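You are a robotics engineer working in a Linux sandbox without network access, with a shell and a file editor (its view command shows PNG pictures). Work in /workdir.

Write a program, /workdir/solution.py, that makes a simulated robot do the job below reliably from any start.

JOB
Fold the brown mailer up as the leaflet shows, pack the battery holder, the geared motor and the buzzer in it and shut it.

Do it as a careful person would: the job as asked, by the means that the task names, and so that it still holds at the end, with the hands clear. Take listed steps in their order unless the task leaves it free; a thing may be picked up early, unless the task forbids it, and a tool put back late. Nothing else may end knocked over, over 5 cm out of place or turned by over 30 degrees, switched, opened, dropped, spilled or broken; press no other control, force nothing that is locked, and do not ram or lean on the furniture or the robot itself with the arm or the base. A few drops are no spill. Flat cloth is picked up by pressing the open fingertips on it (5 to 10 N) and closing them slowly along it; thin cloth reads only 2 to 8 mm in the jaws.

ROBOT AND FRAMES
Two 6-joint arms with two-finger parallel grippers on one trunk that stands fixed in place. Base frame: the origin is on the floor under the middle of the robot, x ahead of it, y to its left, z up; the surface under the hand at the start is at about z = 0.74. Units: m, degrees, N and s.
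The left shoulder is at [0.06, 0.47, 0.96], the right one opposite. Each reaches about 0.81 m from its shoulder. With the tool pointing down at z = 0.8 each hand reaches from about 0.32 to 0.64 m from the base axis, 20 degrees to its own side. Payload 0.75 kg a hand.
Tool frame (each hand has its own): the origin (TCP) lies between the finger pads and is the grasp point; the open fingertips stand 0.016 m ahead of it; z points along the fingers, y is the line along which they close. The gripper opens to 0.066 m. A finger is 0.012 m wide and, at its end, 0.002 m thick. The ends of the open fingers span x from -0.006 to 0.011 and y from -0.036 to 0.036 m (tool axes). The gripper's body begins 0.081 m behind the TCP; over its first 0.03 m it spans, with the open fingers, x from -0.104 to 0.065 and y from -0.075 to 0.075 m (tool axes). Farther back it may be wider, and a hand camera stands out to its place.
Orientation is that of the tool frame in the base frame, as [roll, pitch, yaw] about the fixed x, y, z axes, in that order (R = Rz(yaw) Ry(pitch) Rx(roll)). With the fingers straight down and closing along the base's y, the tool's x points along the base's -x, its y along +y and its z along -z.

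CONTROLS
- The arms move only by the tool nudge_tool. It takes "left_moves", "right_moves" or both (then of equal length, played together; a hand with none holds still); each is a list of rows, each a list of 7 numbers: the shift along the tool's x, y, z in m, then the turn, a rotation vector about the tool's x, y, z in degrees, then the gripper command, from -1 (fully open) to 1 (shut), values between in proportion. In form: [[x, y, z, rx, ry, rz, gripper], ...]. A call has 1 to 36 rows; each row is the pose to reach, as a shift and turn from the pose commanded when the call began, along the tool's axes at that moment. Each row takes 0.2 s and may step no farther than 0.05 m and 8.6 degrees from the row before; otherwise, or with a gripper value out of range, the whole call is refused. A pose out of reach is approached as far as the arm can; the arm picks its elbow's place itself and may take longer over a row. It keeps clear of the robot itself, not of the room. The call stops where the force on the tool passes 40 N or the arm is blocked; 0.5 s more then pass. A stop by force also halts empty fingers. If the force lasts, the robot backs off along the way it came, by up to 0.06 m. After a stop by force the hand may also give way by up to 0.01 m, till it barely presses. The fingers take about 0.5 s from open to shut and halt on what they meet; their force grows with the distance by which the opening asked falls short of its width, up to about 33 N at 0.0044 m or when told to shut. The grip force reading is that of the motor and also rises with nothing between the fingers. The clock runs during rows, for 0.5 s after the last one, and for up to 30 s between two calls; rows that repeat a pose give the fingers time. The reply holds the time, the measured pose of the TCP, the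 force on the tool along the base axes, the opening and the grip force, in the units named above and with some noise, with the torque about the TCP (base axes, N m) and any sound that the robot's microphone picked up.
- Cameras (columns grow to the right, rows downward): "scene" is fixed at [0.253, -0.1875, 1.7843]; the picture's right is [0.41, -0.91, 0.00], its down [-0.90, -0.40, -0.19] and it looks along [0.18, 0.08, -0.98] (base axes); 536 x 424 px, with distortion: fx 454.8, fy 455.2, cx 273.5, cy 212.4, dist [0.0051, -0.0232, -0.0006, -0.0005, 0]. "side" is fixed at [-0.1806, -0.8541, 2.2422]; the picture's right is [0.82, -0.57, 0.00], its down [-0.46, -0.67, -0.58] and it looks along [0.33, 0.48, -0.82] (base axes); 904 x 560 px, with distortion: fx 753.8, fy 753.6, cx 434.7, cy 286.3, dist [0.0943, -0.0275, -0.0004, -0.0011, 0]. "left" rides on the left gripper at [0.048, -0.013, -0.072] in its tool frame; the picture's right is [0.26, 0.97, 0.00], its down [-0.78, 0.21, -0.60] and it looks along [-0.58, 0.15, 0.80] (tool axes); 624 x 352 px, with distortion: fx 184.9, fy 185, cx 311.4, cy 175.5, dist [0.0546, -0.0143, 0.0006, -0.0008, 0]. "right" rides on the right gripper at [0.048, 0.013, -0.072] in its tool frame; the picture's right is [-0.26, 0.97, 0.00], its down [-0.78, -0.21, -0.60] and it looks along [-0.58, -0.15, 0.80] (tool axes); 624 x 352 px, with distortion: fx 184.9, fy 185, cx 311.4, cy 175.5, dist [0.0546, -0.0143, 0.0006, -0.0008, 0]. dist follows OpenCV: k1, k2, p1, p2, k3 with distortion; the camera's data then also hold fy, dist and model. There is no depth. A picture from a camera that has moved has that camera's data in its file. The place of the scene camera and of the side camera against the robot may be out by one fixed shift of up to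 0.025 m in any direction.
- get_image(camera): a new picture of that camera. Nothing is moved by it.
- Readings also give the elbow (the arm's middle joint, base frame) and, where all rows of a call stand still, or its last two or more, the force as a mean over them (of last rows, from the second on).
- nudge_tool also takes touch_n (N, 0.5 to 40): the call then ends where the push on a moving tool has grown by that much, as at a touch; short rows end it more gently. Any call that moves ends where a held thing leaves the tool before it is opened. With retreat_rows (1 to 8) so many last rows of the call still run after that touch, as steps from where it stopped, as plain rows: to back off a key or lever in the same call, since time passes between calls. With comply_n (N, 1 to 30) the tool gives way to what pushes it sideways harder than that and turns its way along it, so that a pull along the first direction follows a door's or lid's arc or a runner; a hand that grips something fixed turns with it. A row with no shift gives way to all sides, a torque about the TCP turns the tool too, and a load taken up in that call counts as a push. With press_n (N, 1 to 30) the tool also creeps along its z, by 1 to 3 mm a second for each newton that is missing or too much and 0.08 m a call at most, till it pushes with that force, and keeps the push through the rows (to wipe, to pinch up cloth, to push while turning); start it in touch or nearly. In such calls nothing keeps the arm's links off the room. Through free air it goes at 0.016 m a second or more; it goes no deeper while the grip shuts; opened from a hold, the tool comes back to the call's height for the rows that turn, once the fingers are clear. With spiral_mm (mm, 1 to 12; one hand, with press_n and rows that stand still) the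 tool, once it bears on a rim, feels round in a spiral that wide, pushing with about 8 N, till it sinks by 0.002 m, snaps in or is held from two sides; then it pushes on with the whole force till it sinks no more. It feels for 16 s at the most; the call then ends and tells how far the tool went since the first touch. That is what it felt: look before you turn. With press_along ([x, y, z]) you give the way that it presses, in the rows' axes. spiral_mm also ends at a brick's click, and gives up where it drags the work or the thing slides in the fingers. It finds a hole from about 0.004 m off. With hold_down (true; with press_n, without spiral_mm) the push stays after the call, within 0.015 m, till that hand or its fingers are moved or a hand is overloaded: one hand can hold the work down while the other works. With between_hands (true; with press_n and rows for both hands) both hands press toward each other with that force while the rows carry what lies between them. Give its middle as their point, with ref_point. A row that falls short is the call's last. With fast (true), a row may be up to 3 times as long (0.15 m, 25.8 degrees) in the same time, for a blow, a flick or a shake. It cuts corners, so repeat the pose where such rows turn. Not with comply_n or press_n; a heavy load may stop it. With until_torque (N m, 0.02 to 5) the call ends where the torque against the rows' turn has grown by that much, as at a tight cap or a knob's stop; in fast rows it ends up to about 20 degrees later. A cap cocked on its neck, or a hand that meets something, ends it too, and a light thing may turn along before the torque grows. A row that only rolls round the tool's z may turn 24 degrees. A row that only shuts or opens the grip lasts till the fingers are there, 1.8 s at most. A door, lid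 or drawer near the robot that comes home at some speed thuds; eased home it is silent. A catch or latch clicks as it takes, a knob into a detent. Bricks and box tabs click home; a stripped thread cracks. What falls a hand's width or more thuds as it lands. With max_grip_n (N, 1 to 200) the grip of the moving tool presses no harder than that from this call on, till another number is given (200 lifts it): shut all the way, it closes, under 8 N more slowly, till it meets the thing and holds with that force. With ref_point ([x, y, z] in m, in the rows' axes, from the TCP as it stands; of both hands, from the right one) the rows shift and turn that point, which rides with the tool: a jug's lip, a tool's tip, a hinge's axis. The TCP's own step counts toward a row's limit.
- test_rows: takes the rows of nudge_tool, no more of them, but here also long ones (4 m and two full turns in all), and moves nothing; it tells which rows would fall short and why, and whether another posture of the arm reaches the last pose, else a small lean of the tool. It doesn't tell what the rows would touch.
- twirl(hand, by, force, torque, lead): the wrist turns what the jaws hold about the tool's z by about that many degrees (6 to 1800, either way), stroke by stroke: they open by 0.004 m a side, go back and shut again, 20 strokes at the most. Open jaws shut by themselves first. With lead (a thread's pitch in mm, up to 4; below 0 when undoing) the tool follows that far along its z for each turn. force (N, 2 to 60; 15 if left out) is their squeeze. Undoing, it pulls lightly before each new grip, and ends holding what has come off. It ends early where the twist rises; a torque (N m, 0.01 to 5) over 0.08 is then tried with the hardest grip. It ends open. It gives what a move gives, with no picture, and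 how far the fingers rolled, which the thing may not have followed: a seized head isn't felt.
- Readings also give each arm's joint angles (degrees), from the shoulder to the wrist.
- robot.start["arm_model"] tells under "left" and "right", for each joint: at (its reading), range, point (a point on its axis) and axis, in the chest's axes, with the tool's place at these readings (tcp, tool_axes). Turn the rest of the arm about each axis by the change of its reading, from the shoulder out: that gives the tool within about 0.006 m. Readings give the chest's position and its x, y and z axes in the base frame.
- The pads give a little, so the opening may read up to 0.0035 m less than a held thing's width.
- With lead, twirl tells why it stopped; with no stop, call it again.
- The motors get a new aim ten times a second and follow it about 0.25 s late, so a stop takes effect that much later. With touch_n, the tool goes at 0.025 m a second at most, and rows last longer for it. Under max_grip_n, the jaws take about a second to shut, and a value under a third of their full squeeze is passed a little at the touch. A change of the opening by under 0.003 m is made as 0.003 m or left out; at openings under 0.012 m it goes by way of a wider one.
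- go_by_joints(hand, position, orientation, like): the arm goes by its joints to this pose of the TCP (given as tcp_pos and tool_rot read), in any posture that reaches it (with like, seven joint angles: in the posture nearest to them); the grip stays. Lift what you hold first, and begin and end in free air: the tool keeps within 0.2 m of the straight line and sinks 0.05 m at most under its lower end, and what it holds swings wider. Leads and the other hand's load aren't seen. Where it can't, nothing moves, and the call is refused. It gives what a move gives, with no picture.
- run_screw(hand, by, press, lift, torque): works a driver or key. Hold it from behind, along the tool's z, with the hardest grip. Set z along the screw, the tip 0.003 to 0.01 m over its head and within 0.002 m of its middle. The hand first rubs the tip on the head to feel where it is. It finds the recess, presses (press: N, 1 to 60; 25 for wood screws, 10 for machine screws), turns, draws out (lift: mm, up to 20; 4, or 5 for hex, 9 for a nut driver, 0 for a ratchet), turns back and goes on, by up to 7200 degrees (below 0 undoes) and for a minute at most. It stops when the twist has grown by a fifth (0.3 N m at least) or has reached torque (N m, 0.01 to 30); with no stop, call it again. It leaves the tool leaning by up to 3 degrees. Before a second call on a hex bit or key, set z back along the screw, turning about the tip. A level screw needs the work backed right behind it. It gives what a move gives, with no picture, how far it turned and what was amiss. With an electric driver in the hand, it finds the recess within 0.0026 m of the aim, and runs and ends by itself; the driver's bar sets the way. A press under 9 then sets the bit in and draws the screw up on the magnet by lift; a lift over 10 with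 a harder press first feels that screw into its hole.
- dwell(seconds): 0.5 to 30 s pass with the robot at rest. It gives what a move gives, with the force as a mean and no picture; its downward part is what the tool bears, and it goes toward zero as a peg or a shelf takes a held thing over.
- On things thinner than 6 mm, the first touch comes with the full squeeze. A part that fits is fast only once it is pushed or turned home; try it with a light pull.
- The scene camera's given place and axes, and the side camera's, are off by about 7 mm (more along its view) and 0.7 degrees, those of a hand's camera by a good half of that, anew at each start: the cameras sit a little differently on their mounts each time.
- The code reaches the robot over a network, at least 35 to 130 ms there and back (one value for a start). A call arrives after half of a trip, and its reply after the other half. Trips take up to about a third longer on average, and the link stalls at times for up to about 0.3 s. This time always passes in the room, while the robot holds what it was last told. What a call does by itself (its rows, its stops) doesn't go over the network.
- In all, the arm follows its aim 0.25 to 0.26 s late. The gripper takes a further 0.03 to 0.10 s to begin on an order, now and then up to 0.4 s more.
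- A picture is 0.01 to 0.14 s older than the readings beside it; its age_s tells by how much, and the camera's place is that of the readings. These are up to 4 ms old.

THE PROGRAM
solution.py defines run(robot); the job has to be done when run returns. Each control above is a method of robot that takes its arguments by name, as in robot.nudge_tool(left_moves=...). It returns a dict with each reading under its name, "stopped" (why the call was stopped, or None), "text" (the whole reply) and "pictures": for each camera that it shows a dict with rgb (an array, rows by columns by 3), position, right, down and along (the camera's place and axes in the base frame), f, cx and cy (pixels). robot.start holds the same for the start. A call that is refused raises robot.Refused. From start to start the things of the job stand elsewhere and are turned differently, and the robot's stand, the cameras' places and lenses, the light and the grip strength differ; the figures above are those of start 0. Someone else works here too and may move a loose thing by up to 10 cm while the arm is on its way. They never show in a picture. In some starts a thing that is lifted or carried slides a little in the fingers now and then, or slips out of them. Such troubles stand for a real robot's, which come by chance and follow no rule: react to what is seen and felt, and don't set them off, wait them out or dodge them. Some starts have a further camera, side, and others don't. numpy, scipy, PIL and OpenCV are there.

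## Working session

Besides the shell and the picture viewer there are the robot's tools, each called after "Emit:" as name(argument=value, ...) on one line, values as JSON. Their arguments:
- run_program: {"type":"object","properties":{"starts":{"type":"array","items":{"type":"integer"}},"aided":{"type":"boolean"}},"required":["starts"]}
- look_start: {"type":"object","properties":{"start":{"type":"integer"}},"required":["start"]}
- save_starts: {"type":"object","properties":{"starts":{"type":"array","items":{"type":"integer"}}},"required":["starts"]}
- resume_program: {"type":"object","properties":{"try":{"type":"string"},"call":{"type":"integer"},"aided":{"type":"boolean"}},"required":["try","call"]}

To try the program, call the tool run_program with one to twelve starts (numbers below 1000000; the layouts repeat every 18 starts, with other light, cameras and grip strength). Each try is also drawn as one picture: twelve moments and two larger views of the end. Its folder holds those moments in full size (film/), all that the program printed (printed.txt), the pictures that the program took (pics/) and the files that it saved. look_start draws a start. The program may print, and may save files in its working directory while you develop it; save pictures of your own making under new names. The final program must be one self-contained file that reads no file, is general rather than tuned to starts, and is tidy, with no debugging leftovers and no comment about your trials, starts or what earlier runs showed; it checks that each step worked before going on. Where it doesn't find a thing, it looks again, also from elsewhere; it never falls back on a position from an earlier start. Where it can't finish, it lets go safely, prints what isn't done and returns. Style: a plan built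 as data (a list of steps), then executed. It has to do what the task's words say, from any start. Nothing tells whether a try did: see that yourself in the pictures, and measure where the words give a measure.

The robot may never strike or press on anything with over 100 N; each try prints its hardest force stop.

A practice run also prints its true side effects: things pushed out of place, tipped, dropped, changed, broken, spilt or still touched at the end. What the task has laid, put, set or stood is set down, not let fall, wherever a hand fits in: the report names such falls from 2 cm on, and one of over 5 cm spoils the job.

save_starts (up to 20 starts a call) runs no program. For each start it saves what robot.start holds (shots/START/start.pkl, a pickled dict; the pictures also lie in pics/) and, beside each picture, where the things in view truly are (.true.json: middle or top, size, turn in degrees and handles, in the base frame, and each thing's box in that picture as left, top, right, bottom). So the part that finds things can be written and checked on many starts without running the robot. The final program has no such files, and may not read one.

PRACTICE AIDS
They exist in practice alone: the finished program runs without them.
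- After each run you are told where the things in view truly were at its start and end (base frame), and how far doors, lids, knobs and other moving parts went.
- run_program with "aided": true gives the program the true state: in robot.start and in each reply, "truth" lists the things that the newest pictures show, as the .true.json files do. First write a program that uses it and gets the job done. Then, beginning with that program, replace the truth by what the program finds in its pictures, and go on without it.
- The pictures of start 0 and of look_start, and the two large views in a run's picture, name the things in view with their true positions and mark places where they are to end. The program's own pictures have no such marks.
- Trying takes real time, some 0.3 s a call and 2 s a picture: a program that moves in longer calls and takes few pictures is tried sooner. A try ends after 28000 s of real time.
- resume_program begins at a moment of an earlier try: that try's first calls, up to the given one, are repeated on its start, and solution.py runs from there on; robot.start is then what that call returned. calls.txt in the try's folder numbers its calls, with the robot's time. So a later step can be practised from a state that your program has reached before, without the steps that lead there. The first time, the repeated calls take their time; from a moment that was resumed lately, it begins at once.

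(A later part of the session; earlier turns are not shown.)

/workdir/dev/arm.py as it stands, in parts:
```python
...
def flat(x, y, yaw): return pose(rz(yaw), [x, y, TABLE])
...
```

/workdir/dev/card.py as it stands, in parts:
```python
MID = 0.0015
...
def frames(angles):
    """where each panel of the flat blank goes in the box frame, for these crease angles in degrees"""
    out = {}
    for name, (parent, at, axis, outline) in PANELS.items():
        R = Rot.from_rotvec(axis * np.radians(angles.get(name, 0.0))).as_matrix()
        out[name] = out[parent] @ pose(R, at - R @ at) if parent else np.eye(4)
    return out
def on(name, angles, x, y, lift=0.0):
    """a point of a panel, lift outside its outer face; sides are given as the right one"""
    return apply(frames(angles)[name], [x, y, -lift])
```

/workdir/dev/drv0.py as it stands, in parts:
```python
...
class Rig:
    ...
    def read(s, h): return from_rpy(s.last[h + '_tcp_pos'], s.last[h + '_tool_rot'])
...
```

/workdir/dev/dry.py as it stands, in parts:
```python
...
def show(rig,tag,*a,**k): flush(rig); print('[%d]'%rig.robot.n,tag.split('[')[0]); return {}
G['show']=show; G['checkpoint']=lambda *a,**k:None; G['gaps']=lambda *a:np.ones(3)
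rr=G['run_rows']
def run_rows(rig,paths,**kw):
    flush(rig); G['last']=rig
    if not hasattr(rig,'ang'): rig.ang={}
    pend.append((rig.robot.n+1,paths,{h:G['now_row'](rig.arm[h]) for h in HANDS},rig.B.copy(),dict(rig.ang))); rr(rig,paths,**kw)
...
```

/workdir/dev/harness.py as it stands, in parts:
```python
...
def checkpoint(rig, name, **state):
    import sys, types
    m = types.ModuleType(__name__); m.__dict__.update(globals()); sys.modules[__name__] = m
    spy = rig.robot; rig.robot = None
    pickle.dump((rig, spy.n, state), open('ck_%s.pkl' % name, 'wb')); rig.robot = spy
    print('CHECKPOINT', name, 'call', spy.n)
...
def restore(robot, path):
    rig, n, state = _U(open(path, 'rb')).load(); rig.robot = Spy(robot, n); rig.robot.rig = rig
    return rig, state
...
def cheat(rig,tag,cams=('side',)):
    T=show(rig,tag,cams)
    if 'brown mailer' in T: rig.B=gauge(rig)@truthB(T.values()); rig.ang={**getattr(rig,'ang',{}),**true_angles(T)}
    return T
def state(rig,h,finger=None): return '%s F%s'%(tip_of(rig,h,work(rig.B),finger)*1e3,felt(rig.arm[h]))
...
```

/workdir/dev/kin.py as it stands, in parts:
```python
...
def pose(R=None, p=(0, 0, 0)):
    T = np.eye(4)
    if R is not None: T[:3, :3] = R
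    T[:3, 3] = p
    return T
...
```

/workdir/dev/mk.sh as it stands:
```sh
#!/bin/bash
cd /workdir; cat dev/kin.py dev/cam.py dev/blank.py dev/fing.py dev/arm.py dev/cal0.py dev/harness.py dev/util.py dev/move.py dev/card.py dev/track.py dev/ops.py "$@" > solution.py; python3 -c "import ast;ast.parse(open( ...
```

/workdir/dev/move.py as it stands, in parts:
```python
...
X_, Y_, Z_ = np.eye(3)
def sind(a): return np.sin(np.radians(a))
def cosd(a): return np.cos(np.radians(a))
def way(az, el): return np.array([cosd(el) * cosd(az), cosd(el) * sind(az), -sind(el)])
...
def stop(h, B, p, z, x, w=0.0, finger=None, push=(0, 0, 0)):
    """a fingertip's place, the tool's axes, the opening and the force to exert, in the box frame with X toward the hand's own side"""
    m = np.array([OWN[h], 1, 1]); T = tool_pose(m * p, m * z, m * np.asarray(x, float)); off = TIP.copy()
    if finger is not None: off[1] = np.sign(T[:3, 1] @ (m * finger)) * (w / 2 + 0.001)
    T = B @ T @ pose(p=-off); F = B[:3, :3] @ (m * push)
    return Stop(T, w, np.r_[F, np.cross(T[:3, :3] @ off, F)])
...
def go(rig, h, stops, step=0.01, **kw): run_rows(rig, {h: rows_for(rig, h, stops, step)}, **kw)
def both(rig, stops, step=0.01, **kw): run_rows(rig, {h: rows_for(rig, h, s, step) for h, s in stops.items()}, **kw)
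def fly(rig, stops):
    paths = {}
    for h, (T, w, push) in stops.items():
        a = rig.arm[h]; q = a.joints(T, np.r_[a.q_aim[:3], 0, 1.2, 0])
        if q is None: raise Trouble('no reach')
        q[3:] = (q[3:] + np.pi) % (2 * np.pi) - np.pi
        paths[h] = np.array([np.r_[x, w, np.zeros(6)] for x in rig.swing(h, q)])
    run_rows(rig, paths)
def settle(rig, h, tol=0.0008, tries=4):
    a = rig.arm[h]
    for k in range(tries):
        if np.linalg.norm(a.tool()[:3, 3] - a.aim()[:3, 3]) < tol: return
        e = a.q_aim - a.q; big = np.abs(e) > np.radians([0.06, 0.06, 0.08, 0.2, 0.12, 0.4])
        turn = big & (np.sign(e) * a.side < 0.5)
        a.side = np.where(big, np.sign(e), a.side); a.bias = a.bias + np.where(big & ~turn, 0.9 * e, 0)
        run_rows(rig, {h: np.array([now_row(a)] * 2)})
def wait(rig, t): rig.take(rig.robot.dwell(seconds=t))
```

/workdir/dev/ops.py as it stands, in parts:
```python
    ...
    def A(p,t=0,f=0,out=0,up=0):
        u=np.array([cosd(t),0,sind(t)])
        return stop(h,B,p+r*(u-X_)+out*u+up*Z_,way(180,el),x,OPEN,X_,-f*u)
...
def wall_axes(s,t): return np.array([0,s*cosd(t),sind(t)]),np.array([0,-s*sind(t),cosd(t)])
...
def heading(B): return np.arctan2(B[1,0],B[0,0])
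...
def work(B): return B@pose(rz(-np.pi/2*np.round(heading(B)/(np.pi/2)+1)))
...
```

```bash
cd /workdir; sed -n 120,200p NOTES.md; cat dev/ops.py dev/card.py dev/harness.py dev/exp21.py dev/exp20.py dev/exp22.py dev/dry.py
```

```text
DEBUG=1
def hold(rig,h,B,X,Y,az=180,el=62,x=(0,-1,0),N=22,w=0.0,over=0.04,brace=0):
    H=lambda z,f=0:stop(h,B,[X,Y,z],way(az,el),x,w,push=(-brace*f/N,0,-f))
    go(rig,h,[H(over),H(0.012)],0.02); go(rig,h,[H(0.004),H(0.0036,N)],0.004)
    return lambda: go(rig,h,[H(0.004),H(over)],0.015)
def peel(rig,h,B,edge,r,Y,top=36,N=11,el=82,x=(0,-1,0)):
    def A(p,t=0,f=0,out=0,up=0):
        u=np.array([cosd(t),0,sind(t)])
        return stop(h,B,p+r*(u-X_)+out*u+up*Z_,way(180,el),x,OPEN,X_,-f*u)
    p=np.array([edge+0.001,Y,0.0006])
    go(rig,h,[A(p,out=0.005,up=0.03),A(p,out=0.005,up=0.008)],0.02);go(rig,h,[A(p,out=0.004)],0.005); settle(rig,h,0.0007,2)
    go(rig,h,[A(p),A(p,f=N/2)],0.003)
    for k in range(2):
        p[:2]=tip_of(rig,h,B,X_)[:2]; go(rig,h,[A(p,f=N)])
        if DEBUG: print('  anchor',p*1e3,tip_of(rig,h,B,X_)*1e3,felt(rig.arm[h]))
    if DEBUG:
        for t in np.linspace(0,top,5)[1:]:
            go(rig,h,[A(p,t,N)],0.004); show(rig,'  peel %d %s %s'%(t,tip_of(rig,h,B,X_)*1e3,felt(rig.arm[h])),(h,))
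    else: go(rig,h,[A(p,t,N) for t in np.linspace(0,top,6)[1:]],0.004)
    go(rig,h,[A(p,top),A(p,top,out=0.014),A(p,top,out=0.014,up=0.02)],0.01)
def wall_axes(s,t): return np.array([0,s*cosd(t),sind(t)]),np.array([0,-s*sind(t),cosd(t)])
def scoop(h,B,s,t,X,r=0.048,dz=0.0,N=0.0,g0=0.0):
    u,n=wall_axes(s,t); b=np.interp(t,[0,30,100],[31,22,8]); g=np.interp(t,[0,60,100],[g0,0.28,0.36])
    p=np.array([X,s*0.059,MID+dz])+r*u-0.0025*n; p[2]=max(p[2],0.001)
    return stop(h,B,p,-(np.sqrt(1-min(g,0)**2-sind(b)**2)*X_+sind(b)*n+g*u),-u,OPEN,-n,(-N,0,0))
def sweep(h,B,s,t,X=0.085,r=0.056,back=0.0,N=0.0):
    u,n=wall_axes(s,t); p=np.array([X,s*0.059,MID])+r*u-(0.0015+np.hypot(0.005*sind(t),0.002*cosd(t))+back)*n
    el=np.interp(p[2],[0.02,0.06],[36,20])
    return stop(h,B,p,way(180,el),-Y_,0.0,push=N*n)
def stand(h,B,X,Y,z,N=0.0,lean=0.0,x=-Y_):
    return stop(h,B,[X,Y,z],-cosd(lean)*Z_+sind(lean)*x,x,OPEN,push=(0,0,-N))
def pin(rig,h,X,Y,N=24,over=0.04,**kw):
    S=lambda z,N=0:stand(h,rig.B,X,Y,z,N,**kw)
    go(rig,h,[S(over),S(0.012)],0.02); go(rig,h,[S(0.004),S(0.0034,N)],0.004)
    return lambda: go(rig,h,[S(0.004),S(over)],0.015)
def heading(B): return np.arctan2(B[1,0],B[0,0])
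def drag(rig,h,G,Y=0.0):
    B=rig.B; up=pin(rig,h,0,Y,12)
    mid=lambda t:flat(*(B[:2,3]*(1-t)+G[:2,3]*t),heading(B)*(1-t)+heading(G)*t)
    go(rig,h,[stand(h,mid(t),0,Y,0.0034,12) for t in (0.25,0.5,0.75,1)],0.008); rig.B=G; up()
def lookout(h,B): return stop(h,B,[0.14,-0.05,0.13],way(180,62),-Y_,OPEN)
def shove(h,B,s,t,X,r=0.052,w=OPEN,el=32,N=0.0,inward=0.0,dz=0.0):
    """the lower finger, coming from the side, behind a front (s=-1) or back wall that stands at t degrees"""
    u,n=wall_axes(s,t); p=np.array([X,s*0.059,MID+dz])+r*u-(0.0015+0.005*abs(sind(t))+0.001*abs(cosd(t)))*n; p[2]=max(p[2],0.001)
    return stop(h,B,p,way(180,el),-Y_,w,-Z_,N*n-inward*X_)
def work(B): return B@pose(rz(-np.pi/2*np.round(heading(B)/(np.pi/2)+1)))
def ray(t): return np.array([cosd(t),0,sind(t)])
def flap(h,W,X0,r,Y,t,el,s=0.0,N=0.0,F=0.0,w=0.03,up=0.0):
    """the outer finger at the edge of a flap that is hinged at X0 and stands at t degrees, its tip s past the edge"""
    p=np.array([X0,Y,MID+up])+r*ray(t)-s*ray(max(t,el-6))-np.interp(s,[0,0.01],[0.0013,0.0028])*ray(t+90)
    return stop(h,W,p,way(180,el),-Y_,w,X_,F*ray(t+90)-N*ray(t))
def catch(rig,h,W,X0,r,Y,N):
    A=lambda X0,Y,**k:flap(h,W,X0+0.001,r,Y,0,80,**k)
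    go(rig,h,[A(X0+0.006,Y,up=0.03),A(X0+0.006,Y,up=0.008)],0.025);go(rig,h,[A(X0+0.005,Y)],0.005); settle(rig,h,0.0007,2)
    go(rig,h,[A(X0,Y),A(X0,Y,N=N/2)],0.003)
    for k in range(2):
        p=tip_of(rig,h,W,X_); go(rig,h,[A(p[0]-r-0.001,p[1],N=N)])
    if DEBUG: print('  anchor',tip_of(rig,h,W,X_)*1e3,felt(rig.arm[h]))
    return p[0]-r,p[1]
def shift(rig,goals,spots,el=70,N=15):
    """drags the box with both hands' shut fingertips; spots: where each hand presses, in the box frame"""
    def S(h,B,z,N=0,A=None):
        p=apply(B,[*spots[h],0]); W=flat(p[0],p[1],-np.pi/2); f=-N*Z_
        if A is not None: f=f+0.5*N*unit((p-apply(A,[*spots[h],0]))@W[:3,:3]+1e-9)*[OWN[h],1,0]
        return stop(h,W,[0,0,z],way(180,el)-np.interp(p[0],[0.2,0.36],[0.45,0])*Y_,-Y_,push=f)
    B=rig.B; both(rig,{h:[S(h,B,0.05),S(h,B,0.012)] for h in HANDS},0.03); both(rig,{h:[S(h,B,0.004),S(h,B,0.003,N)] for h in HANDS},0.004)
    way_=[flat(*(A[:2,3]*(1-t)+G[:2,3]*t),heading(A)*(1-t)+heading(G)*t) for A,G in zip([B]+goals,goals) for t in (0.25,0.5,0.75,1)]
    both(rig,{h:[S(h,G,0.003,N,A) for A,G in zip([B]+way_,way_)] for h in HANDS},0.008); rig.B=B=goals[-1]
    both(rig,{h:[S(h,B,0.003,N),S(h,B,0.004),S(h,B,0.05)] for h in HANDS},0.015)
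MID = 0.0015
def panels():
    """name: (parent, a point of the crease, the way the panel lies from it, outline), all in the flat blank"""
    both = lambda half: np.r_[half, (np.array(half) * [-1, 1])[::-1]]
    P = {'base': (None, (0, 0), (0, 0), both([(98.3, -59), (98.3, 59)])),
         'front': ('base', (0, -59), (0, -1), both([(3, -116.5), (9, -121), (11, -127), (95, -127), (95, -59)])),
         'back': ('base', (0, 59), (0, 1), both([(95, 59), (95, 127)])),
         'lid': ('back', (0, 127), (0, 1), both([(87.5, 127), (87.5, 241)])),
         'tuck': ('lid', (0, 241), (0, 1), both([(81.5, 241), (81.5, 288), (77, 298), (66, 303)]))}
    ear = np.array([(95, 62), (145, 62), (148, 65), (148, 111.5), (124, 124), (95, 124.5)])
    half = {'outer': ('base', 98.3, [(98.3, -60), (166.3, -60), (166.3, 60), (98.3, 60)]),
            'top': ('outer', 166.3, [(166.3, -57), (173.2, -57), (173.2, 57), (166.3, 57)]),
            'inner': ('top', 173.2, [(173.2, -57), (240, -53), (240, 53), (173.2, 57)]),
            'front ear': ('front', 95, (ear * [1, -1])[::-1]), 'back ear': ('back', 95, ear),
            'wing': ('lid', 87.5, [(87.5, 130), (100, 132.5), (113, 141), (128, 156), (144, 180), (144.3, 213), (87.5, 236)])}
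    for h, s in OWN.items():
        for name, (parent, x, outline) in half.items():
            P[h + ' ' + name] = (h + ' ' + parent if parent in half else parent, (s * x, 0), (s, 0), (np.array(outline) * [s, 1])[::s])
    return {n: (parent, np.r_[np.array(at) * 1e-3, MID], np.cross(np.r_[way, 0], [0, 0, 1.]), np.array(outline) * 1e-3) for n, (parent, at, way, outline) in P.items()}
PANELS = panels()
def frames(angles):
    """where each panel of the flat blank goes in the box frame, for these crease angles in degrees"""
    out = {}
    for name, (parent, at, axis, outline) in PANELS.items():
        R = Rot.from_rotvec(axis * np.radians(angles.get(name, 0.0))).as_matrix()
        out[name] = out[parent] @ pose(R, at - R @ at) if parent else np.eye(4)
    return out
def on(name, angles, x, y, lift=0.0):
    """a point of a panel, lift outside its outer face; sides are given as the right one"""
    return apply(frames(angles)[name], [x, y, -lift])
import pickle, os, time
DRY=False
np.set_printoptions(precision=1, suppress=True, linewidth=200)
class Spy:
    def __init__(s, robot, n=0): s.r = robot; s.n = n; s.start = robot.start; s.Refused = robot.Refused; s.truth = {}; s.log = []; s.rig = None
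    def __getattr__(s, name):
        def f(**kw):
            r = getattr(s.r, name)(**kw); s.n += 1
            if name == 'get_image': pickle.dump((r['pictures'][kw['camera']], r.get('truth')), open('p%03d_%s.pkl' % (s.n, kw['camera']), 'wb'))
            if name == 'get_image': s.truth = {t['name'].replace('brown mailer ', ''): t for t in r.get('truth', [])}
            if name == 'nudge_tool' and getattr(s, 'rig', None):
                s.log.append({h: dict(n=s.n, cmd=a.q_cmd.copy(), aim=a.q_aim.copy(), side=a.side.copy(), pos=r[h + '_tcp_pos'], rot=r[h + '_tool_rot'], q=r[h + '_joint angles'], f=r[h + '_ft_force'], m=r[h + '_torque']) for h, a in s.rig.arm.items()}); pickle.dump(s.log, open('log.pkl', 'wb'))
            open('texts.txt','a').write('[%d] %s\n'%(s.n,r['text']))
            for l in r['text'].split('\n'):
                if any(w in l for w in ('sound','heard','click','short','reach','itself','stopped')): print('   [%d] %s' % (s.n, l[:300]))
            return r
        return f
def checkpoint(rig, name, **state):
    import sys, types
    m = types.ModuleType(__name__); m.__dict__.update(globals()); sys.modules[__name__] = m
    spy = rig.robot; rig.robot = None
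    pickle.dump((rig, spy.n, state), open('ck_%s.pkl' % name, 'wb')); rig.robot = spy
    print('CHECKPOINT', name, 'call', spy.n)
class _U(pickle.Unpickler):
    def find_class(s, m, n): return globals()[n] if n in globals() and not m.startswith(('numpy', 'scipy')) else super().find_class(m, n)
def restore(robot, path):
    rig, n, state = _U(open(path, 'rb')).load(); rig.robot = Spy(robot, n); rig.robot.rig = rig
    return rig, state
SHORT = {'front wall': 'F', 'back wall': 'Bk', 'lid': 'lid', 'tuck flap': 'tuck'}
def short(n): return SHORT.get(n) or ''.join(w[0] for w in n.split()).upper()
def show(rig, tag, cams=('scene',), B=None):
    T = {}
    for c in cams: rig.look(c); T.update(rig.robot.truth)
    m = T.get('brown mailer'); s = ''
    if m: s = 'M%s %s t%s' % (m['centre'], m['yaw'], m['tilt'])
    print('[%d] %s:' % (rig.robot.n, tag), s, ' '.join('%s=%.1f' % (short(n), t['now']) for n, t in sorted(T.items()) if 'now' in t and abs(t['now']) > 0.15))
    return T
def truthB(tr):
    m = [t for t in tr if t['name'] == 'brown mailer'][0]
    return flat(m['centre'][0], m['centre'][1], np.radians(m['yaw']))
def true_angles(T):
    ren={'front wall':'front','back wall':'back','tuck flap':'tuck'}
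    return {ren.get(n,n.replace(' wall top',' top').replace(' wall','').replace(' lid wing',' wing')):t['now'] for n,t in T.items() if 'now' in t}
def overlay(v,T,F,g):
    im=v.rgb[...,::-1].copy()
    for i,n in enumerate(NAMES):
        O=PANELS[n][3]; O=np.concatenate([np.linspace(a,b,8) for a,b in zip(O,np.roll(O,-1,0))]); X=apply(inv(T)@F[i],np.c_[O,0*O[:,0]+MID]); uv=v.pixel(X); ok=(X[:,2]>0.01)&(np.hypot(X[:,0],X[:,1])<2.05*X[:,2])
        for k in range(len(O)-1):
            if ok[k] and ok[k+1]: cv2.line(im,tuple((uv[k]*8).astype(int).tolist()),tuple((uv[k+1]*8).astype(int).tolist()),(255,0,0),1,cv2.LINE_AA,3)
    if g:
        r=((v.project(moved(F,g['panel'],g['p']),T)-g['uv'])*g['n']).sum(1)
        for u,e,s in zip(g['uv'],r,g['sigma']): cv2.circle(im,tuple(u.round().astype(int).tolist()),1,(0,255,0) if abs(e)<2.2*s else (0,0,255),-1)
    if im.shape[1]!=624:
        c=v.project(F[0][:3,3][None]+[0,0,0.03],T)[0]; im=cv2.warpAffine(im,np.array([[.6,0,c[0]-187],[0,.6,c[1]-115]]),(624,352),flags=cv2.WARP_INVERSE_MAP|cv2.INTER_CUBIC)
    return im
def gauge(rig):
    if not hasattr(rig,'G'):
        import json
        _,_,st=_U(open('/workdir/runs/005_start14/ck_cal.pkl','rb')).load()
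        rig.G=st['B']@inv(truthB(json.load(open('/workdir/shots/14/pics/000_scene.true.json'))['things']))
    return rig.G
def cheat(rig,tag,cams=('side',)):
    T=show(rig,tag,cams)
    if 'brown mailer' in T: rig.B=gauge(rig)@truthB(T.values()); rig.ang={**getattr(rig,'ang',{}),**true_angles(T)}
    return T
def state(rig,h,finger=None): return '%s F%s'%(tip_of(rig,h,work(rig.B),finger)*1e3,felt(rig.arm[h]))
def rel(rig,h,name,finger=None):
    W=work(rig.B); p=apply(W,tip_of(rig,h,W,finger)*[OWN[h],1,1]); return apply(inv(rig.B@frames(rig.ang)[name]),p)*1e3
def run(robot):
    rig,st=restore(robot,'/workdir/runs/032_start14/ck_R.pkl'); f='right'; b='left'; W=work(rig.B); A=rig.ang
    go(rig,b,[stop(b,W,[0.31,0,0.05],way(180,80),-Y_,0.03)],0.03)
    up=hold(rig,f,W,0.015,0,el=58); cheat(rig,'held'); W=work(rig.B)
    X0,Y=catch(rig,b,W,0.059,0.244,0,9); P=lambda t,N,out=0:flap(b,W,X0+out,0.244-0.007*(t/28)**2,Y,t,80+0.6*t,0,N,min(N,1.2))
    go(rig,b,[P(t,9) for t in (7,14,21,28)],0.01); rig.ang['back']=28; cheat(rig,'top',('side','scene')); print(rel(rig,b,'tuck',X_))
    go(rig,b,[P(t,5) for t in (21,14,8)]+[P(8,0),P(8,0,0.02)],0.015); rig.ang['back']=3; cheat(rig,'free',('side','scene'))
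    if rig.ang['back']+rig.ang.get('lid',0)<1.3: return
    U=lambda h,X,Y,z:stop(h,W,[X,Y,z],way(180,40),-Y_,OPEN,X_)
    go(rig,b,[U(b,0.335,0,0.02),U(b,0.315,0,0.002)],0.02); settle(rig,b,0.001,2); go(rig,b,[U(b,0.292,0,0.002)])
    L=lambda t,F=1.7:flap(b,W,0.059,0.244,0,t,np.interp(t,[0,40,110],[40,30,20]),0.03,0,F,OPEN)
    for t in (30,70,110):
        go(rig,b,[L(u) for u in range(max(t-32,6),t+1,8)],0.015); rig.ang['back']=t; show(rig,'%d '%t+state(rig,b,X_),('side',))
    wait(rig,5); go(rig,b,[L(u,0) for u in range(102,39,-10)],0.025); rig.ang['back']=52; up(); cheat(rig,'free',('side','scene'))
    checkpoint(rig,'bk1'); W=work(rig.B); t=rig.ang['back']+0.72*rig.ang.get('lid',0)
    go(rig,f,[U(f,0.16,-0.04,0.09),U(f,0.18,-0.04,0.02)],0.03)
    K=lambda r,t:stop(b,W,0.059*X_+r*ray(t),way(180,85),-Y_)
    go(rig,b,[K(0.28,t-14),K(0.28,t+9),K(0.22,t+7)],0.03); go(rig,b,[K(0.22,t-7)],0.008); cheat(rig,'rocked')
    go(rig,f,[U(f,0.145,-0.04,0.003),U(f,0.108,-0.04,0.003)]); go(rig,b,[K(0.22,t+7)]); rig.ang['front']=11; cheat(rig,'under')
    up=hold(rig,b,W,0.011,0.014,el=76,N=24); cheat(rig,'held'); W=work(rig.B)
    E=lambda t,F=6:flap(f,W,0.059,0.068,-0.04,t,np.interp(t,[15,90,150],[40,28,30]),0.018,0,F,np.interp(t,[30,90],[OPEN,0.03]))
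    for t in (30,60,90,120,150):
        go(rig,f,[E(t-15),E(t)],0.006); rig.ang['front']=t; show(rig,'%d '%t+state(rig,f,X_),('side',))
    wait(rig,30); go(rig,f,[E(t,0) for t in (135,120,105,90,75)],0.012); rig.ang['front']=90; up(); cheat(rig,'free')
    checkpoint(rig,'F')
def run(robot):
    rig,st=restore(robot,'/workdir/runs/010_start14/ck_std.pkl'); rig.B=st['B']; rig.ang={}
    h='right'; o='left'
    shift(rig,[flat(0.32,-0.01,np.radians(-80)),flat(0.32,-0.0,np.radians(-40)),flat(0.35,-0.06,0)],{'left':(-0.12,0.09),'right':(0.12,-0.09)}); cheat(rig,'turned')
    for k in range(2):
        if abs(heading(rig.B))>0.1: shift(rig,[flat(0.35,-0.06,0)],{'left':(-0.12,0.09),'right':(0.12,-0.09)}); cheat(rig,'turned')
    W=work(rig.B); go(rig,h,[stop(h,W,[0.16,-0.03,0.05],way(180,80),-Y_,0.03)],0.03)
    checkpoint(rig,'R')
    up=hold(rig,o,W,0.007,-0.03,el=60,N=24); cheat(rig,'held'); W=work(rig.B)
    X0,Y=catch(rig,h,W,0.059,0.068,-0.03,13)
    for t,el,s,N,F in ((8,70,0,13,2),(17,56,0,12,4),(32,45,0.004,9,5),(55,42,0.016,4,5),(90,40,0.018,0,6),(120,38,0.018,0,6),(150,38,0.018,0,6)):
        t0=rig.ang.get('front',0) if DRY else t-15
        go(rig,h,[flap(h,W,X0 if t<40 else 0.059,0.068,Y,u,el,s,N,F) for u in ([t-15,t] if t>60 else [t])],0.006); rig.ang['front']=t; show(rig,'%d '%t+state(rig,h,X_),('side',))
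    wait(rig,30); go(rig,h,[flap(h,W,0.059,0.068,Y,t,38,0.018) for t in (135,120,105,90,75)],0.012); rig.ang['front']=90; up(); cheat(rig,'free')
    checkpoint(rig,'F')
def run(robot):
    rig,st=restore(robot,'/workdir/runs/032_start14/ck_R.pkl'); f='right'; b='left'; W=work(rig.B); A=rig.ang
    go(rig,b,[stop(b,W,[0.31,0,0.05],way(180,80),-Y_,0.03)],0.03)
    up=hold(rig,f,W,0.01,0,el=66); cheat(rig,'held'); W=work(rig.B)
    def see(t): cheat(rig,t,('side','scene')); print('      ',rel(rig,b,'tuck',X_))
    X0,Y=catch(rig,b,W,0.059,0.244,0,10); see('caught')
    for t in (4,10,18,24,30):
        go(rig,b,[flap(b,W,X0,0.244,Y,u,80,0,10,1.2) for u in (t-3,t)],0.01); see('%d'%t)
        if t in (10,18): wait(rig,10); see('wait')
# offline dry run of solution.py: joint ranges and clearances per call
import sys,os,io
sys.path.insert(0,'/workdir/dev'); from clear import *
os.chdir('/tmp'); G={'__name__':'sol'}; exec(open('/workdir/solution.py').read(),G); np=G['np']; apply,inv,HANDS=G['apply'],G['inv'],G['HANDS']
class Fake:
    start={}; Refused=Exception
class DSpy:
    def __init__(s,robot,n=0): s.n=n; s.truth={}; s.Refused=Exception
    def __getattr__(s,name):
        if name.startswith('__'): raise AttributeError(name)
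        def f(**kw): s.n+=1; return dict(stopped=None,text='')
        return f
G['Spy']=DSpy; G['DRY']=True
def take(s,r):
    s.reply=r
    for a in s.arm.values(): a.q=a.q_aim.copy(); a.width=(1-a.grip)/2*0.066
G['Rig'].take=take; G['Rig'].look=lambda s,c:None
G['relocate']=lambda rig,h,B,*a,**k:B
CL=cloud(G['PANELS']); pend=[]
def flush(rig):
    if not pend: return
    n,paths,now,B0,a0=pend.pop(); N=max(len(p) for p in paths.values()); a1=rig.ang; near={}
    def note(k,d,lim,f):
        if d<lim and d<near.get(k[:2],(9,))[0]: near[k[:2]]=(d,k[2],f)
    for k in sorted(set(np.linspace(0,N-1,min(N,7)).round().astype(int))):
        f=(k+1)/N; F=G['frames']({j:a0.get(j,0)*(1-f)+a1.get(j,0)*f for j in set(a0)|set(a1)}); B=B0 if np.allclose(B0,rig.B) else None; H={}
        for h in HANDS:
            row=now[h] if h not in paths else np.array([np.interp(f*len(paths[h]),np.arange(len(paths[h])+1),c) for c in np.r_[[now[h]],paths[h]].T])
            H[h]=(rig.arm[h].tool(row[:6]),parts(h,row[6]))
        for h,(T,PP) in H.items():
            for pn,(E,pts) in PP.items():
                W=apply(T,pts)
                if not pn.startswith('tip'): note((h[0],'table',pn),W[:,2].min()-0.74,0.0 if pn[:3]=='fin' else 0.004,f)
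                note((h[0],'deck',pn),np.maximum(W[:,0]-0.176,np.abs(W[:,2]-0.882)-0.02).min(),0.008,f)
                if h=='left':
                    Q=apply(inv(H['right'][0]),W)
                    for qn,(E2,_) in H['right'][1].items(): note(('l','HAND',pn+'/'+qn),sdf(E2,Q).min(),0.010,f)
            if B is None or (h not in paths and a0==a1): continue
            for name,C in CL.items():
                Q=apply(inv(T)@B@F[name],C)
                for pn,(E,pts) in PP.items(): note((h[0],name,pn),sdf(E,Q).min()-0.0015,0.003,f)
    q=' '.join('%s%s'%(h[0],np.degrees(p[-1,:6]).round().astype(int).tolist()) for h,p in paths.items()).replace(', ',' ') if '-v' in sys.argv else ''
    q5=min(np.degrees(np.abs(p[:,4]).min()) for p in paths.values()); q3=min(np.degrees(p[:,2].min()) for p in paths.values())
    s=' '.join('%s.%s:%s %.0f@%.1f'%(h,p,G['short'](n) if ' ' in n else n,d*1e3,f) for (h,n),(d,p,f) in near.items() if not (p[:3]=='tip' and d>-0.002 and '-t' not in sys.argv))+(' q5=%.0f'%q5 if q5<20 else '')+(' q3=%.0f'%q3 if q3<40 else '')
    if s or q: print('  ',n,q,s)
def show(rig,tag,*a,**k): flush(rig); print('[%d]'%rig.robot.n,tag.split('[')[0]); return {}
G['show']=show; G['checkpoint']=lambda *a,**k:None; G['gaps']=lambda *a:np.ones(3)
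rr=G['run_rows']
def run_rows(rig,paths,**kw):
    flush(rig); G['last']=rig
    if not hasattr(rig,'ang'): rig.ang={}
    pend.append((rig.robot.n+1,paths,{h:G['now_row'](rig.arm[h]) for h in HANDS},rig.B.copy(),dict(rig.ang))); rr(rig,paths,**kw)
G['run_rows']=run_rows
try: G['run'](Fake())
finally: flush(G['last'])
```

View /workdir/start0/pics/000_scene.png

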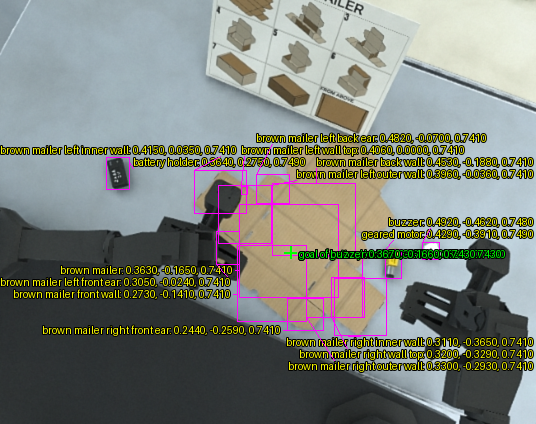

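```bash
cd /workdir; cat runs/038_start14/printed.txt | cut -c1-220; cat dev/clear.py
```

```text
[63] held: M[0.36, -0.062, 0.741] 1.0 t0 
  anchor [300.5   2.1   0.8] [-0.5 -8.3 -0.7]
[73] top: M[0.36, -0.064, 0.741] 0.0 t0 Bk=2.5 lid=32.0 tuck=8.9
[ -2.4 302.8   1.3]
[76] free: M[0.36, -0.064, 0.741] 0.0 t0 lid=10.1 tuck=1.0
[82] 30 [246.2  -5.4 103.3] F[-4.6  5.5  9.7]: M[0.36, -0.064, 0.741] 0.0 t0 Bk=11.7 lid=24.9 tuck=1.2
[84] 70 [133.4  -2.9 201.2] F[-6.2  8.9  5.4]: M[0.36, -0.064, 0.741] 0.0 t0 Bk=46.8 lid=32.5 tuck=2.3
[86] 110 [-13.5  -3.8 204.4] F[-1.8  4.4  1.5]: M[0.36, -0.064, 0.741] 0.0 t0 Bk=87.3 lid=31.7 tuck=2.3
[91] free: M[0.36, -0.064, 0.741] 0.0 t0 Bk=44.1 lid=14.4 tuck=1.4
CHECKPOINT bk1 call 91
[95] rocked: M[0.36, -0.063, 0.745] 0.0 t3 Bk=40.7 lid=13.0 tuck=0.9
[98] under: M[0.36, -0.058, 0.746] 0.0 t4 Bk=40.8 lid=13.0 tuck=0.9
[101] held: M[0.36, -0.057, 0.741] -1.0 t0 Bk=40.7 F=9.5 lid=13.0 ROW=0.3
[103] 30 [106.6 -38.5  21.7] F[0.5 5.9 6.3]: M[0.359, -0.056, 0.741] -1.0 t0 Bk=40.8 F=27.3 lid=13.0 ROW=0.2
[105] 60 [ 86.5 -39.5  43.5] F[-0.2  4.8  3.5]: M[0.359, -0.056, 0.741] -1.0 t0 Bk=40.8 F=58.8 lid=13.0 ROW=0.2
[107] 90 [ 61.6 -40.5  52. ] F[ 1.8  8.2 -2.6]: M[0.359, -0.056, 0.741] -1.0 t0 Bk=40.8 F=89.0 lid=13.0 ROW=0.2
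[109] 120 [ 35.9 -39.7  46.1] F[-0.8  3.7 -2.9]: M[0.359, -0.056, 0.741] -1.0 t0 Bk=40.8 F=119.3 lid=13.0 ROW=0.2
[111] 150 [ 19.2 -39.4  33.5] F[  7.6  16.8 -19.9]: M[0.359, -0.056, 0.741] -1.0 t0 Bk=40.8 F=142.4 LFE=-15.0 LOW=0.2 lid=13.0 RFE=-15.0
[115] free: M[0.36, -0.056, 0.741] -1.0 t0 Bk=40.8 F=85.0 LFE=-6.2 lid=13.0 RFE=-6.2
CHECKPOINT F call 115
import numpy as np
from scipy.spatial import ConvexHull
def _box(x,y,z): return np.array([(a,b,c) for a in x for b in y for c in z],float)
def _parts(h,w):
    P={}; w=w*500
    sec=lambda t,x0,x1,y0,y1:_box((x0,x1),(w+y0,w+y1),(15.3-t,))
    for s,n in ((1,'+'),(-1,'-')):
        P['tip'+n]=np.r_[sec(0,-1.4,8.3,0,1.9),sec(6,-3.5,9.5,.6,4.5)]*[1,s,1]
        P['fin'+n]=np.r_[sec(6,-3.5,9.5,.6,4.5),sec(32,-13,15,3,16)]*[1,s,1]
        P['root'+n]=np.r_[sec(32,-13,15,3,16),sec(55,-25,25,5,26),sec(96,-23,23,5,24)]*[1,s,1]
    c=13 if h=='right' else -13
    P['rail']=_box((-22,22),(-75,75),(-81,-104)); P['block']=_box((-38,22),(-32,32),(-104,-215)); P['hump']=np.r_[_box((-38,),(-21,21),(-112,-133)),_box((-108,),(-21,21),(-94,-118))]; P['cam']=_box((44,66),(c-11,c+11),(-66,-89))
    return {k:v*1e-3 for k,v in P.items()}
_C={}
def parts(h,w):
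    k=(h,round(w*1e3))
    if k not in _C:
        out={}
        for n,V in _parts(h,k[1]*1e-3).items():
            H=ConvexHull(V); E=np.unique(H.equations.round(6),axis=0); pts=[V]
            for s in H.simplices:
                for a,b in ((0,1),(1,2),(0,2)): pts.append(np.linspace(V[s[a]],V[s[b]],int(np.linalg.norm(V[s[a]]-V[s[b]])/0.006)+2))
            out[n]=(E,np.unique(np.concatenate(pts).round(4),axis=0))
        _C[k]=out
    return _C[k]
def sdf(E,P): return (P@E[:,:3].T+E[:,3]).max(1)
def cloud(PANELS):
    import cv2
    out={}
    for n,(par,at,ax,O) in PANELS.items():
        e=np.concatenate([np.linspace(a,b,int(np.linalg.norm(a-b)/0.002)+1) for a,b in zip(O,np.roll(O,-1,0))])
        g=np.array([(x,y) for x in np.arange(O[:,0].min(),O[:,0].max(),0.004) for y in np.arange(O[:,1].min(),O[:,1].max(),0.004) if cv2.pointPolygonTest((O*1e3).astype(np.float32),(x*1e3,y*1e3),False)>0]).reshape(-1,2)
        p=np.r_[e,g]; out[n]=np.c_[p,0*p[:,0]+0.0015]
    return out
```

```bash
cd /workdir; cat >> dev/ops.py <<'E'
def rest(h,B,x=-Y_): return stop(h,B,[0.26,-0.02,0.16],way(180,70),x,OPEN)
def handle(h,B,t,X=0.0,el=90,w=0.0,up=0.0,N=0.0,r=0.036):
    """the fingers astride the front wall, which stands at t degrees"""
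    u,n=wall_axes(-1,t)
    return stop(h,B,np.array([X,-0.059,MID+up])+r*u,-sind(el)*u-cosd(el)*X_,X_,w,push=-N*Z_)
def between(A,G,t): return flat(*(A[:2,3]*(1-t)+G[:2,3]*t),heading(A)*(1-t)+heading(G)*t)
E
cat > dev/exp23.py <<'E'
def run(robot):
    rig,st=restore(robot,'/workdir/runs/038_start14/ck_F.pkl'); f='right'; b='left'; W=work(rig.B); B=rig.B; t=rig.ang['front']
    both(rig,{b:[stop(b,W,[0.011,0.014,0.2],way(180,76),-Y_),stop(b,W,[0.3,0,0.26],way(180,70),-Y_,OPEN)],f:[stop(f,W,[0.12,-0.04,0.07],way(180,35),-Y_,0.03),stop(f,W,[0.14,0,0.12],-Z_,-Y_,0.03)]},0.03)
    fly(rig,{f:handle(f,B,t,w=0.03,r=0.1)})
    go(rig,f,[handle(f,B,t,w=0.03)],0.015); settle(rig,f,0.001,2); go(rig,f,[handle(f,B,t)]*4,max_grip_n=20); cheat(rig,'pinched %.4f'%rig.arm[f].width)
    G=flat(0.37,0,-np.pi/2)
    go(rig,f,[handle(f,between(B,G,k),t,up=0.012) for k in (0,0.25,0.5,0.75,1)],0.012); rig.B=G; show(rig,'carried',('side',))
    go(rig,f,[handle(f,G,t)],0.005); go(rig,f,[handle(f,G,t,w=0.03)]*3+[handle(f,G,t,w=0.03,r=0.1)],0.015,max_grip_n=200); cheat(rig,'down')
    checkpoint(rig,'std')
E
dev/mk.sh dev/exp23.py; python3 dev/dry.py -v
```

```text
   116 l[-27 -3 104 -17 69 -22] r[44 17 105 -2 56 42]  q3=38
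   117 r[50 24 97 2 52 -135] 
   118 r[50 32 98 2 43 -135] 
   119 r[50 32 98 2 43 -135] 
[119] pinched 0.0000
   120 r[65 45 70 -7 60 -26] 
[120] carried
   121 r[65 46 70 -7 58 -26] 
   122 r[65 40 68 -7 66 -26] 
[122] down
```

```bash
cd /workdir; cat >> dev/ops.py <<'E'
def foot(h,B,z,N=0.0): return stop(h,B,[0.158,0,z],way(180,46),X_,OPEN,push=-N*Z_)
def behind(h,B,t,lid,F=0.0,off=0.0):
    r=np.interp(t,[70,120],[0.12,0.085]); ang={'back':t,'lid':lid}; n=frames(ang)['lid'][:3,2]
    return stop(h,B,on('lid',ang,0.072,0.059+r,0.003+off),way(np.interp(t,[40,90,145],[215,208,195]),np.interp(t,[40,90,145],[4,10,30])),-Z_,push=F*n)
E
cat >> dev/exp23.py <<'E'
    B=rig.B; t0=rig.ang['back']; lid=rig.ang['lid']
    go(rig,f,[stop(f,B,[0.2,0,0.13],way(180,50),X_)],0.03)
    fly(rig,{b:foot(b,B,0.06)}); 
    S=behind(f,B,t0,lid,off=0.01); back=lambda S,d:S._replace(T=S.T@pose(p=[0,0,-d]))
    both(rig,{b:[foot(b,B,0.012)],f:[back(S,0.11),S]},0.025); go(rig,b,[foot(b,B,0.005),foot(b,B,0.004,22)],0.004); cheat(rig,'held'); B=rig.B
    for t in (70,100,120,135,146):
        go(rig,f,[behind(f,B,u,np.interp(u,[120,146],[lid+6,2]),4) for u in ((t+t0)/2,t)],0.012); t0=rig.ang['back']=t; show(rig,'%d '%t+state(rig,f),('side',))
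    wait(rig,30); go(rig,f,[behind(f,B,u,lid) for u in (130,115,100,85,72)],0.02); rig.ang['back']=85; go(rig,f,[back(behind(f,B,72,lid),0.11)],0.03)
    go(rig,b,[foot(b,B,0.005),foot(b,B,0.05)],0.015); cheat(rig,'free',('side','scene'))
    checkpoint(rig,'walls')
E
dev/mk.sh dev/exp23.py; python3 dev/dry.py -v | tail -n +11
```

```text
   123 r[24 11 122 55 41 -111] 
   124 l[-28 25 121 -76 37 126] Traceback (most recent call last):
  File "/workdir/dev/dry.py", line 54, in <module>
    try: G['run'](Fake())
         ~~~~~~~~^^^^^^^^
  File "<string>", line 688, in run
  File "<string>", line 458, in both
  File "<string>", line 441, in rows_for
sol.Trouble: the right hand cannot reach its aim None
```

```bash
cd /workdir; sed -i 's/\[215,208,195\]/[198,208,195]/' dev/ops.py; sed -i 's/G=flat(0.37,0/G=flat(0.345,0/; s/back=lambda S,d:S._replace(T=S.T@pose(p=\[0,0,-d\]))/back=lambda S,d:S._replace(T=pose(p=B[:3,0]*d*OWN[f])@S.T)/' dev/exp23.py; dev/mk.sh dev/exp23.py; python3 dev/dry.py -v | tail -n +6
```

```text
   120 r[67 43 74 -7 58 -24] 
[120] carried
   121 r[67 44 74 -7 57 -23] 
   122 r[68 38 72 -7 65 -24] 
[122] down
   123 r[26 8 127 57 39 -112] 
   124 l[-30 23 126 -81 35 130] 
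   125 l[-30 31 125 -91 35 143] r[22 68 59 87 82 -130] r.root+:RW -9@1.0 r.fin+:lid 2@1.0
   126 l[-30 33 125 -93 35 145] 
[126] held
   127 r[25 54 78 83 81 -134] r.fin+:lid -5@0.9 r.root+:RW -11@0.6
[127] 70 
   128 r[28 48 91 80 75 -141] r.fin+:lid -4@0.2 r.root+:RW -5@0.2
[128] 100 
   129 r[30 43 100 82 65 -144] r.fin+:lid -2@0.5 r.fin+:RW -2@0.2
[129] 120 
   130 r[33 40 107 85 56 -145] r.fin+:RW -0@0.5
[130] 135 
   131 r[35 38 110 87 51 -146] r.fin+:RW 2@0.5
[131] 146 
   133 r[25 54 77 82 82 -134] 
   134 r[12 49 88 74 89 -141] 
   135 l[-30 25 126 -83 35 133] 
[135] free
```

```bash
cd /workdir; sed -i 's/off=0.01);/off=0.02);/; s/for u in (130,115,100,85,72)/for u in (130,115,100,85,68)/; s/behind(f,B,72,lid)/behind(f,B,68,lid)/' dev/exp23.py; dev/mk.sh dev/exp23.py; python3 dev/dry.py | tail -n +4 | head -3
```

```text
[122] downTraceback (most recent call last):
  File "/workdir/dev/dry.py", line 54, in <module>
    try: G['run'](Fake())
         ~~~~~~~~^^^^^^^^
  File "<string>", line 688, in run
  File "<string>", line 458, in both
  File "<string>", line 441, in rows_for
sol.Trouble: the right hand cannot reach its aim [  21.4   70.2   54.9   86.5   82.  -127.9]
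```

Emit:
resume_program(try="038_start14", call=115, aided=true)

```text
start 14: the program crashed; ended at 264 s after 14 calls; force stops 0; side effects: none; picture: runs/039_start14/film.png
truly, at the start (base frame, m): brown mailer middle [0.309, -0.025, 0.741], turned -104.0 degrees; battery holder middle [0.396, 0.338, 0.749], turned 33.0 degrees; brown mailer inside top [0.313, -0.026, 0.743], turned -104.0 degrees; geared motor middle [0.352, -0.459, 0.749], turned 122.0 degrees; buzzer middle [0.489, -0.262, 0.748], turned 80.0 degrees; brown mailer left outer wall middle [0.341, 0.104, 0.741], turned to -0.0 degrees (shut 90.0, open 0.0); brown mailer left back ear middle [0.428, 0.071, 0.741], turned to 0.0 degrees (shut 90.0, open 0.0); brown mailer left wall top middle [0.35, 0.14, 0.741], turned to 0.0 degrees (shut 90.0, open 0.0); brown mailer left front ear middle [0.25, 0.115, 0.741], turned to -0.0 degrees (shut 90.0, open 0.0); brown mailer right back ear middle [0.368, -0.165, 0.741], turned to 0.0 degrees (shut 90.0, open 0.0); brown mailer back wall middle [0.399, -0.047, 0.741], turned to -0.0 degrees (shut 90.0, open 0.0); brown mailer left inner wall middle [0.359, 0.176, 0.741], turned to 0.0 degrees (shut 90.0, open 0.0); brown mailer right lid wing middle [0.461, -0.179, 0.741], turned to 0.0 degrees (shut 90.0, open 0.0); brown mailer right inner wall middle [0.259, -0.225, 0.741], turned to 0.0 degrees (shut 90.0, open 0.0); brown mailer front wall middle [0.219, -0.002, 0.741], turned to 0.0 degrees (shut 90.0, open 0.0); brown mailer right wall top middle [0.268, -0.189, 0.741], turned to 0.0 degrees (shut 90.0, open 0.0)
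truly, at the end (base frame, m): brown mailer middle [0.35, 0.0, 0.741], turned -89.0 degrees; battery holder middle [0.421, 0.413, 0.749], turned 35.0 degrees; brown mailer inside top [0.354, 0.0, 0.743], turned -89.0 degrees; geared motor middle [0.352, -0.459, 0.749], turned 122.0 degrees; buzzer middle [0.489, -0.262, 0.748], turned 80.0 degrees; brown mailer left wall top middle [0.348, 0.17, 0.742], turned to 0.1 degrees (shut 90.0, open 0.0); brown mailer left outer wall middle [0.348, 0.133, 0.742], turned to 0.1 degrees (shut 90.0, open 0.0); brown mailer left inner wall middle [0.348, 0.207, 0.742], turned to 0.0 degrees (shut 90.0, open 0.0); brown mailer left front ear middle [0.283, 0.121, 0.774], turned to -6.2 degrees (shut 90.0, open 0.0); brown mailer left back ear middle [0.432, 0.123, 0.763], turned to 0.0 degrees (shut 90.0, open 0.0); brown mailer right inner wall middle [0.352, -0.206, 0.742], turned to -0.0 degrees (shut 90.0, open 0.0); brown mailer right wall top middle [0.351, -0.169, 0.742], turned to 0.1 degrees (shut 90.0, open 0.0); brown mailer right front ear middle [0.286, -0.121, 0.774], turned to -6.2 degrees (shut 90.0, open 0.0); brown mailer left lid wing middle [0.493, 0.114, 0.832], turned to 0.0 degrees (shut 90.0, open 0.0); brown mailer right outer wall middle [0.351, -0.132, 0.742], turned to 0.4 degrees (shut 90.0, open 0.0); brown mailer right back ear middle [0.435, -0.12, 0.763], turned to 0.1 degrees (shut 90.0, open 0.0)
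truly, parts that move: brown mailer left outer wall turns from 90 (shut) to 0 (open) degrees: -0 at the start, -0 to 0.2 on the way, 0.1 at the end; brown mailer left back ear turns from 90 (shut) to 0 (open) degrees: 0 at the start, 0 to 0 on the way, 0 at the end; brown mailer left wall top turns from 90 (shut) to 0 (open) degrees: 0 at the start, 0 to 0.1 on the way, 0.1 at the end; brown mailer left front ear turns from 90 (shut) to 0 (open) degrees: -0 at the start, -17.1 to 0.1 on the way, -6.2 at the end; brown mailer right back ear turns from 90 (shut) to 0 (open) degrees: 0 at the start, 0 to 0.1 on the way, 0.1 at the end; brown mailer back wall turns from 90 (shut) to 0 (open) degrees: -0 at the start, -0 to 88.8 on the way, 40.7 at the end; brown mailer left inner wall turns from 90 (shut) to 0 (open) degrees: 0 at the start, 0 to 0 on the way, 0 at the end; brown mailer right lid wing turns from 90 (shut) to 0 (open) degrees: 0 at the start, 0 to 0 on the way, 0 at the end
[122] pinched 0.0020: M[0.36, -0.055, 0.742] -1.0 t0 Bk=40.7 F=85.0 LFE=-6.2 RFE=-6.2 tuck=0.9
[124] carried: M[0.351, 0.0, 0.748] -89.0 t6 Bk=40.7 F=79.0 LFE=-6.2 lid=13.0 RFE=-6.2 ROW=0.3
[127] down: M[0.35, 0.0, 0.741] -89.0 t0 Bk=40.7 F=84.5 LFE=-6.2 lid=13.0 RFE=-6.2 ROW=0.4
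CHECKPOINT std call 127
Traceback (most recent call last):
  File "solution.py", line 688, in run
    both(rig,{b:[foot(b,B,0.012)],f:[back(S,0.11),S]},0.025); go(rig,b,[foot(b,B,0.005),foot(b,B,0.004,22)],0.004); cheat(rig,'held'); B=rig.B
    ~~~~^^^^^^^^^^^^^^^^^^^^^^^^^^^^^^^^^^^^^^^^^^^^^^^^^^^^
  File "solution.py", line 458, in both
    def both(rig, stops, step=0.01, **kw): run_rows(rig, {h: rows_for(rig, h, s, step) for h, s in stops.items()}, **kw)
                                                             ~~~~~~~~^^^^^^^^^^^^^^^^^
  File "solution.py", line 441, in rows_for
    if q is None or (q < Q_LO + 0.02).any() or (q > Q_HI - 0.02).any(): raise Trouble('the %s hand cannot reach its aim %s' % (h, q if q is None else np.degrees(q)))
                                                                        ^^^^^^^^^^^^^^^^^^^^^^^^^^^^^^^^^^^^^^^^^^^^^^^^^^^^^^^^^^^^^^^^^^^^^^^^^^^^^^^^^^^^^^^^^^^^^
<run_path>.Trouble: the right hand cannot reach its aim [  19.4   68.9   57.8   85.1   84.1 -129.6]
```

```bash
cd /workdir; python3 - <<'E'
import re
s=open('dev/ops.py').read()
i=s.index('def behind')
s=s[:i]+'''def behind(h,B,t,lid,F=0.0,off=0.0,out=0.0):
    k=lambda *v:np.interp(t,[45,95,120,145],v); ang={'back':t,'lid':lid}; n=frames(ang)['lid'][:3,2]
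    return stop(h,B,on('lid',ang,k(0.1,0.085,0.075,0.075)+out,0.059+k(0.105,0.095,0.085,0.085),k(0.01,0.004,0.003,0.003)+off),way(k(188,205,205,195),k(12,12,20,30)),-Z_,push=F*n)
'''
open('dev/ops.py','w').write(s)
E
cat > dev/exp24.py <<'E'
def run(robot):
    rig,st=restore(robot,'/workdir/runs/039_start14/ck_std.pkl'); f='right'; b='left'
    B=rig.B; t0=rig.ang['back']; lid=rig.ang['lid']
    go(rig,f,[stop(f,B,[0.2,0,0.13],way(180,50),X_)],0.03)
    fly(rig,{b:foot(b,B,0.06)}); 
    both(rig,{b:[foot(b,B,0.012)],f:[behind(f,B,t0,lid,0,0.012,o) for o in (0.07,0)]},0.025); go(rig,b,[foot(b,B,0.005),foot(b,B,0.004,22)],0.004); cheat(rig,'held'); B=rig.B
    for t in (70,100,120,135,146):
        go(rig,f,[behind(f,B,u,np.interp(u,[120,146],[lid+6,2]),4) for u in ((t+t0)/2,t)],0.012); t0=rig.ang['back']=t; show(rig,'%d '%t+state(rig,f),('side',))
    wait(rig,30); go(rig,f,[behind(f,B,u,lid) for u in (130,115,100,85,70)],0.02); rig.ang['back']=85; go(rig,f,[behind(f,B,70,lid,out=0.09)],0.03)
    go(rig,b,[foot(b,B,0.005),foot(b,B,0.05)],0.015); cheat(rig,'free',('side','scene'))
    checkpoint(rig,'walls')
E
dev/mk.sh dev/exp24.py; python3 dev/dry.py -v
```

```text
   128 r[26 8 127 57 40 -112] 
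   129 l[-31 22 127 -82 35 131] 
   130 l[-31 31 126 -93 34 144] r[20 58 78 88 70 -138] r.root+:RW -8@1.0
   131 l[-31 33 126 -95 35 146] 
[131] held
   132 r[23 50 88 84 74 -140] r.root+:RW -11@0.7
[132] 70 
   133 r[26 48 91 80 76 -142] r.root+:RW -7@0.2
[133] 100 
   134 r[30 45 97 78 69 -143] 
[134] 120 
   135 r[32 40 106 83 58 -145] r.fin+:RW -0@0.5
[135] 135 
   136 r[35 38 110 86 52 -146] r.fin+:RW 2@0.5
[136] 146 
   138 r[23 50 87 84 74 -139] 
   139 r[12 47 94 76 81 -144] 
   140 l[-31 24 127 -85 34 134] 
[140] free
```

```bash
cd /workdir; sed -i 's/k(0.1,0.085,0.075,0.075)/k(0.11,0.09,0.075,0.075)/' dev/ops.py; dev/mk.sh dev/exp24.py; python3 dev/dry.py | head -4
```

```text
   130  r.root+:RW -2@1.0
[131] held
   132  r.root+:RW -9@0.7
[132] 70 
```

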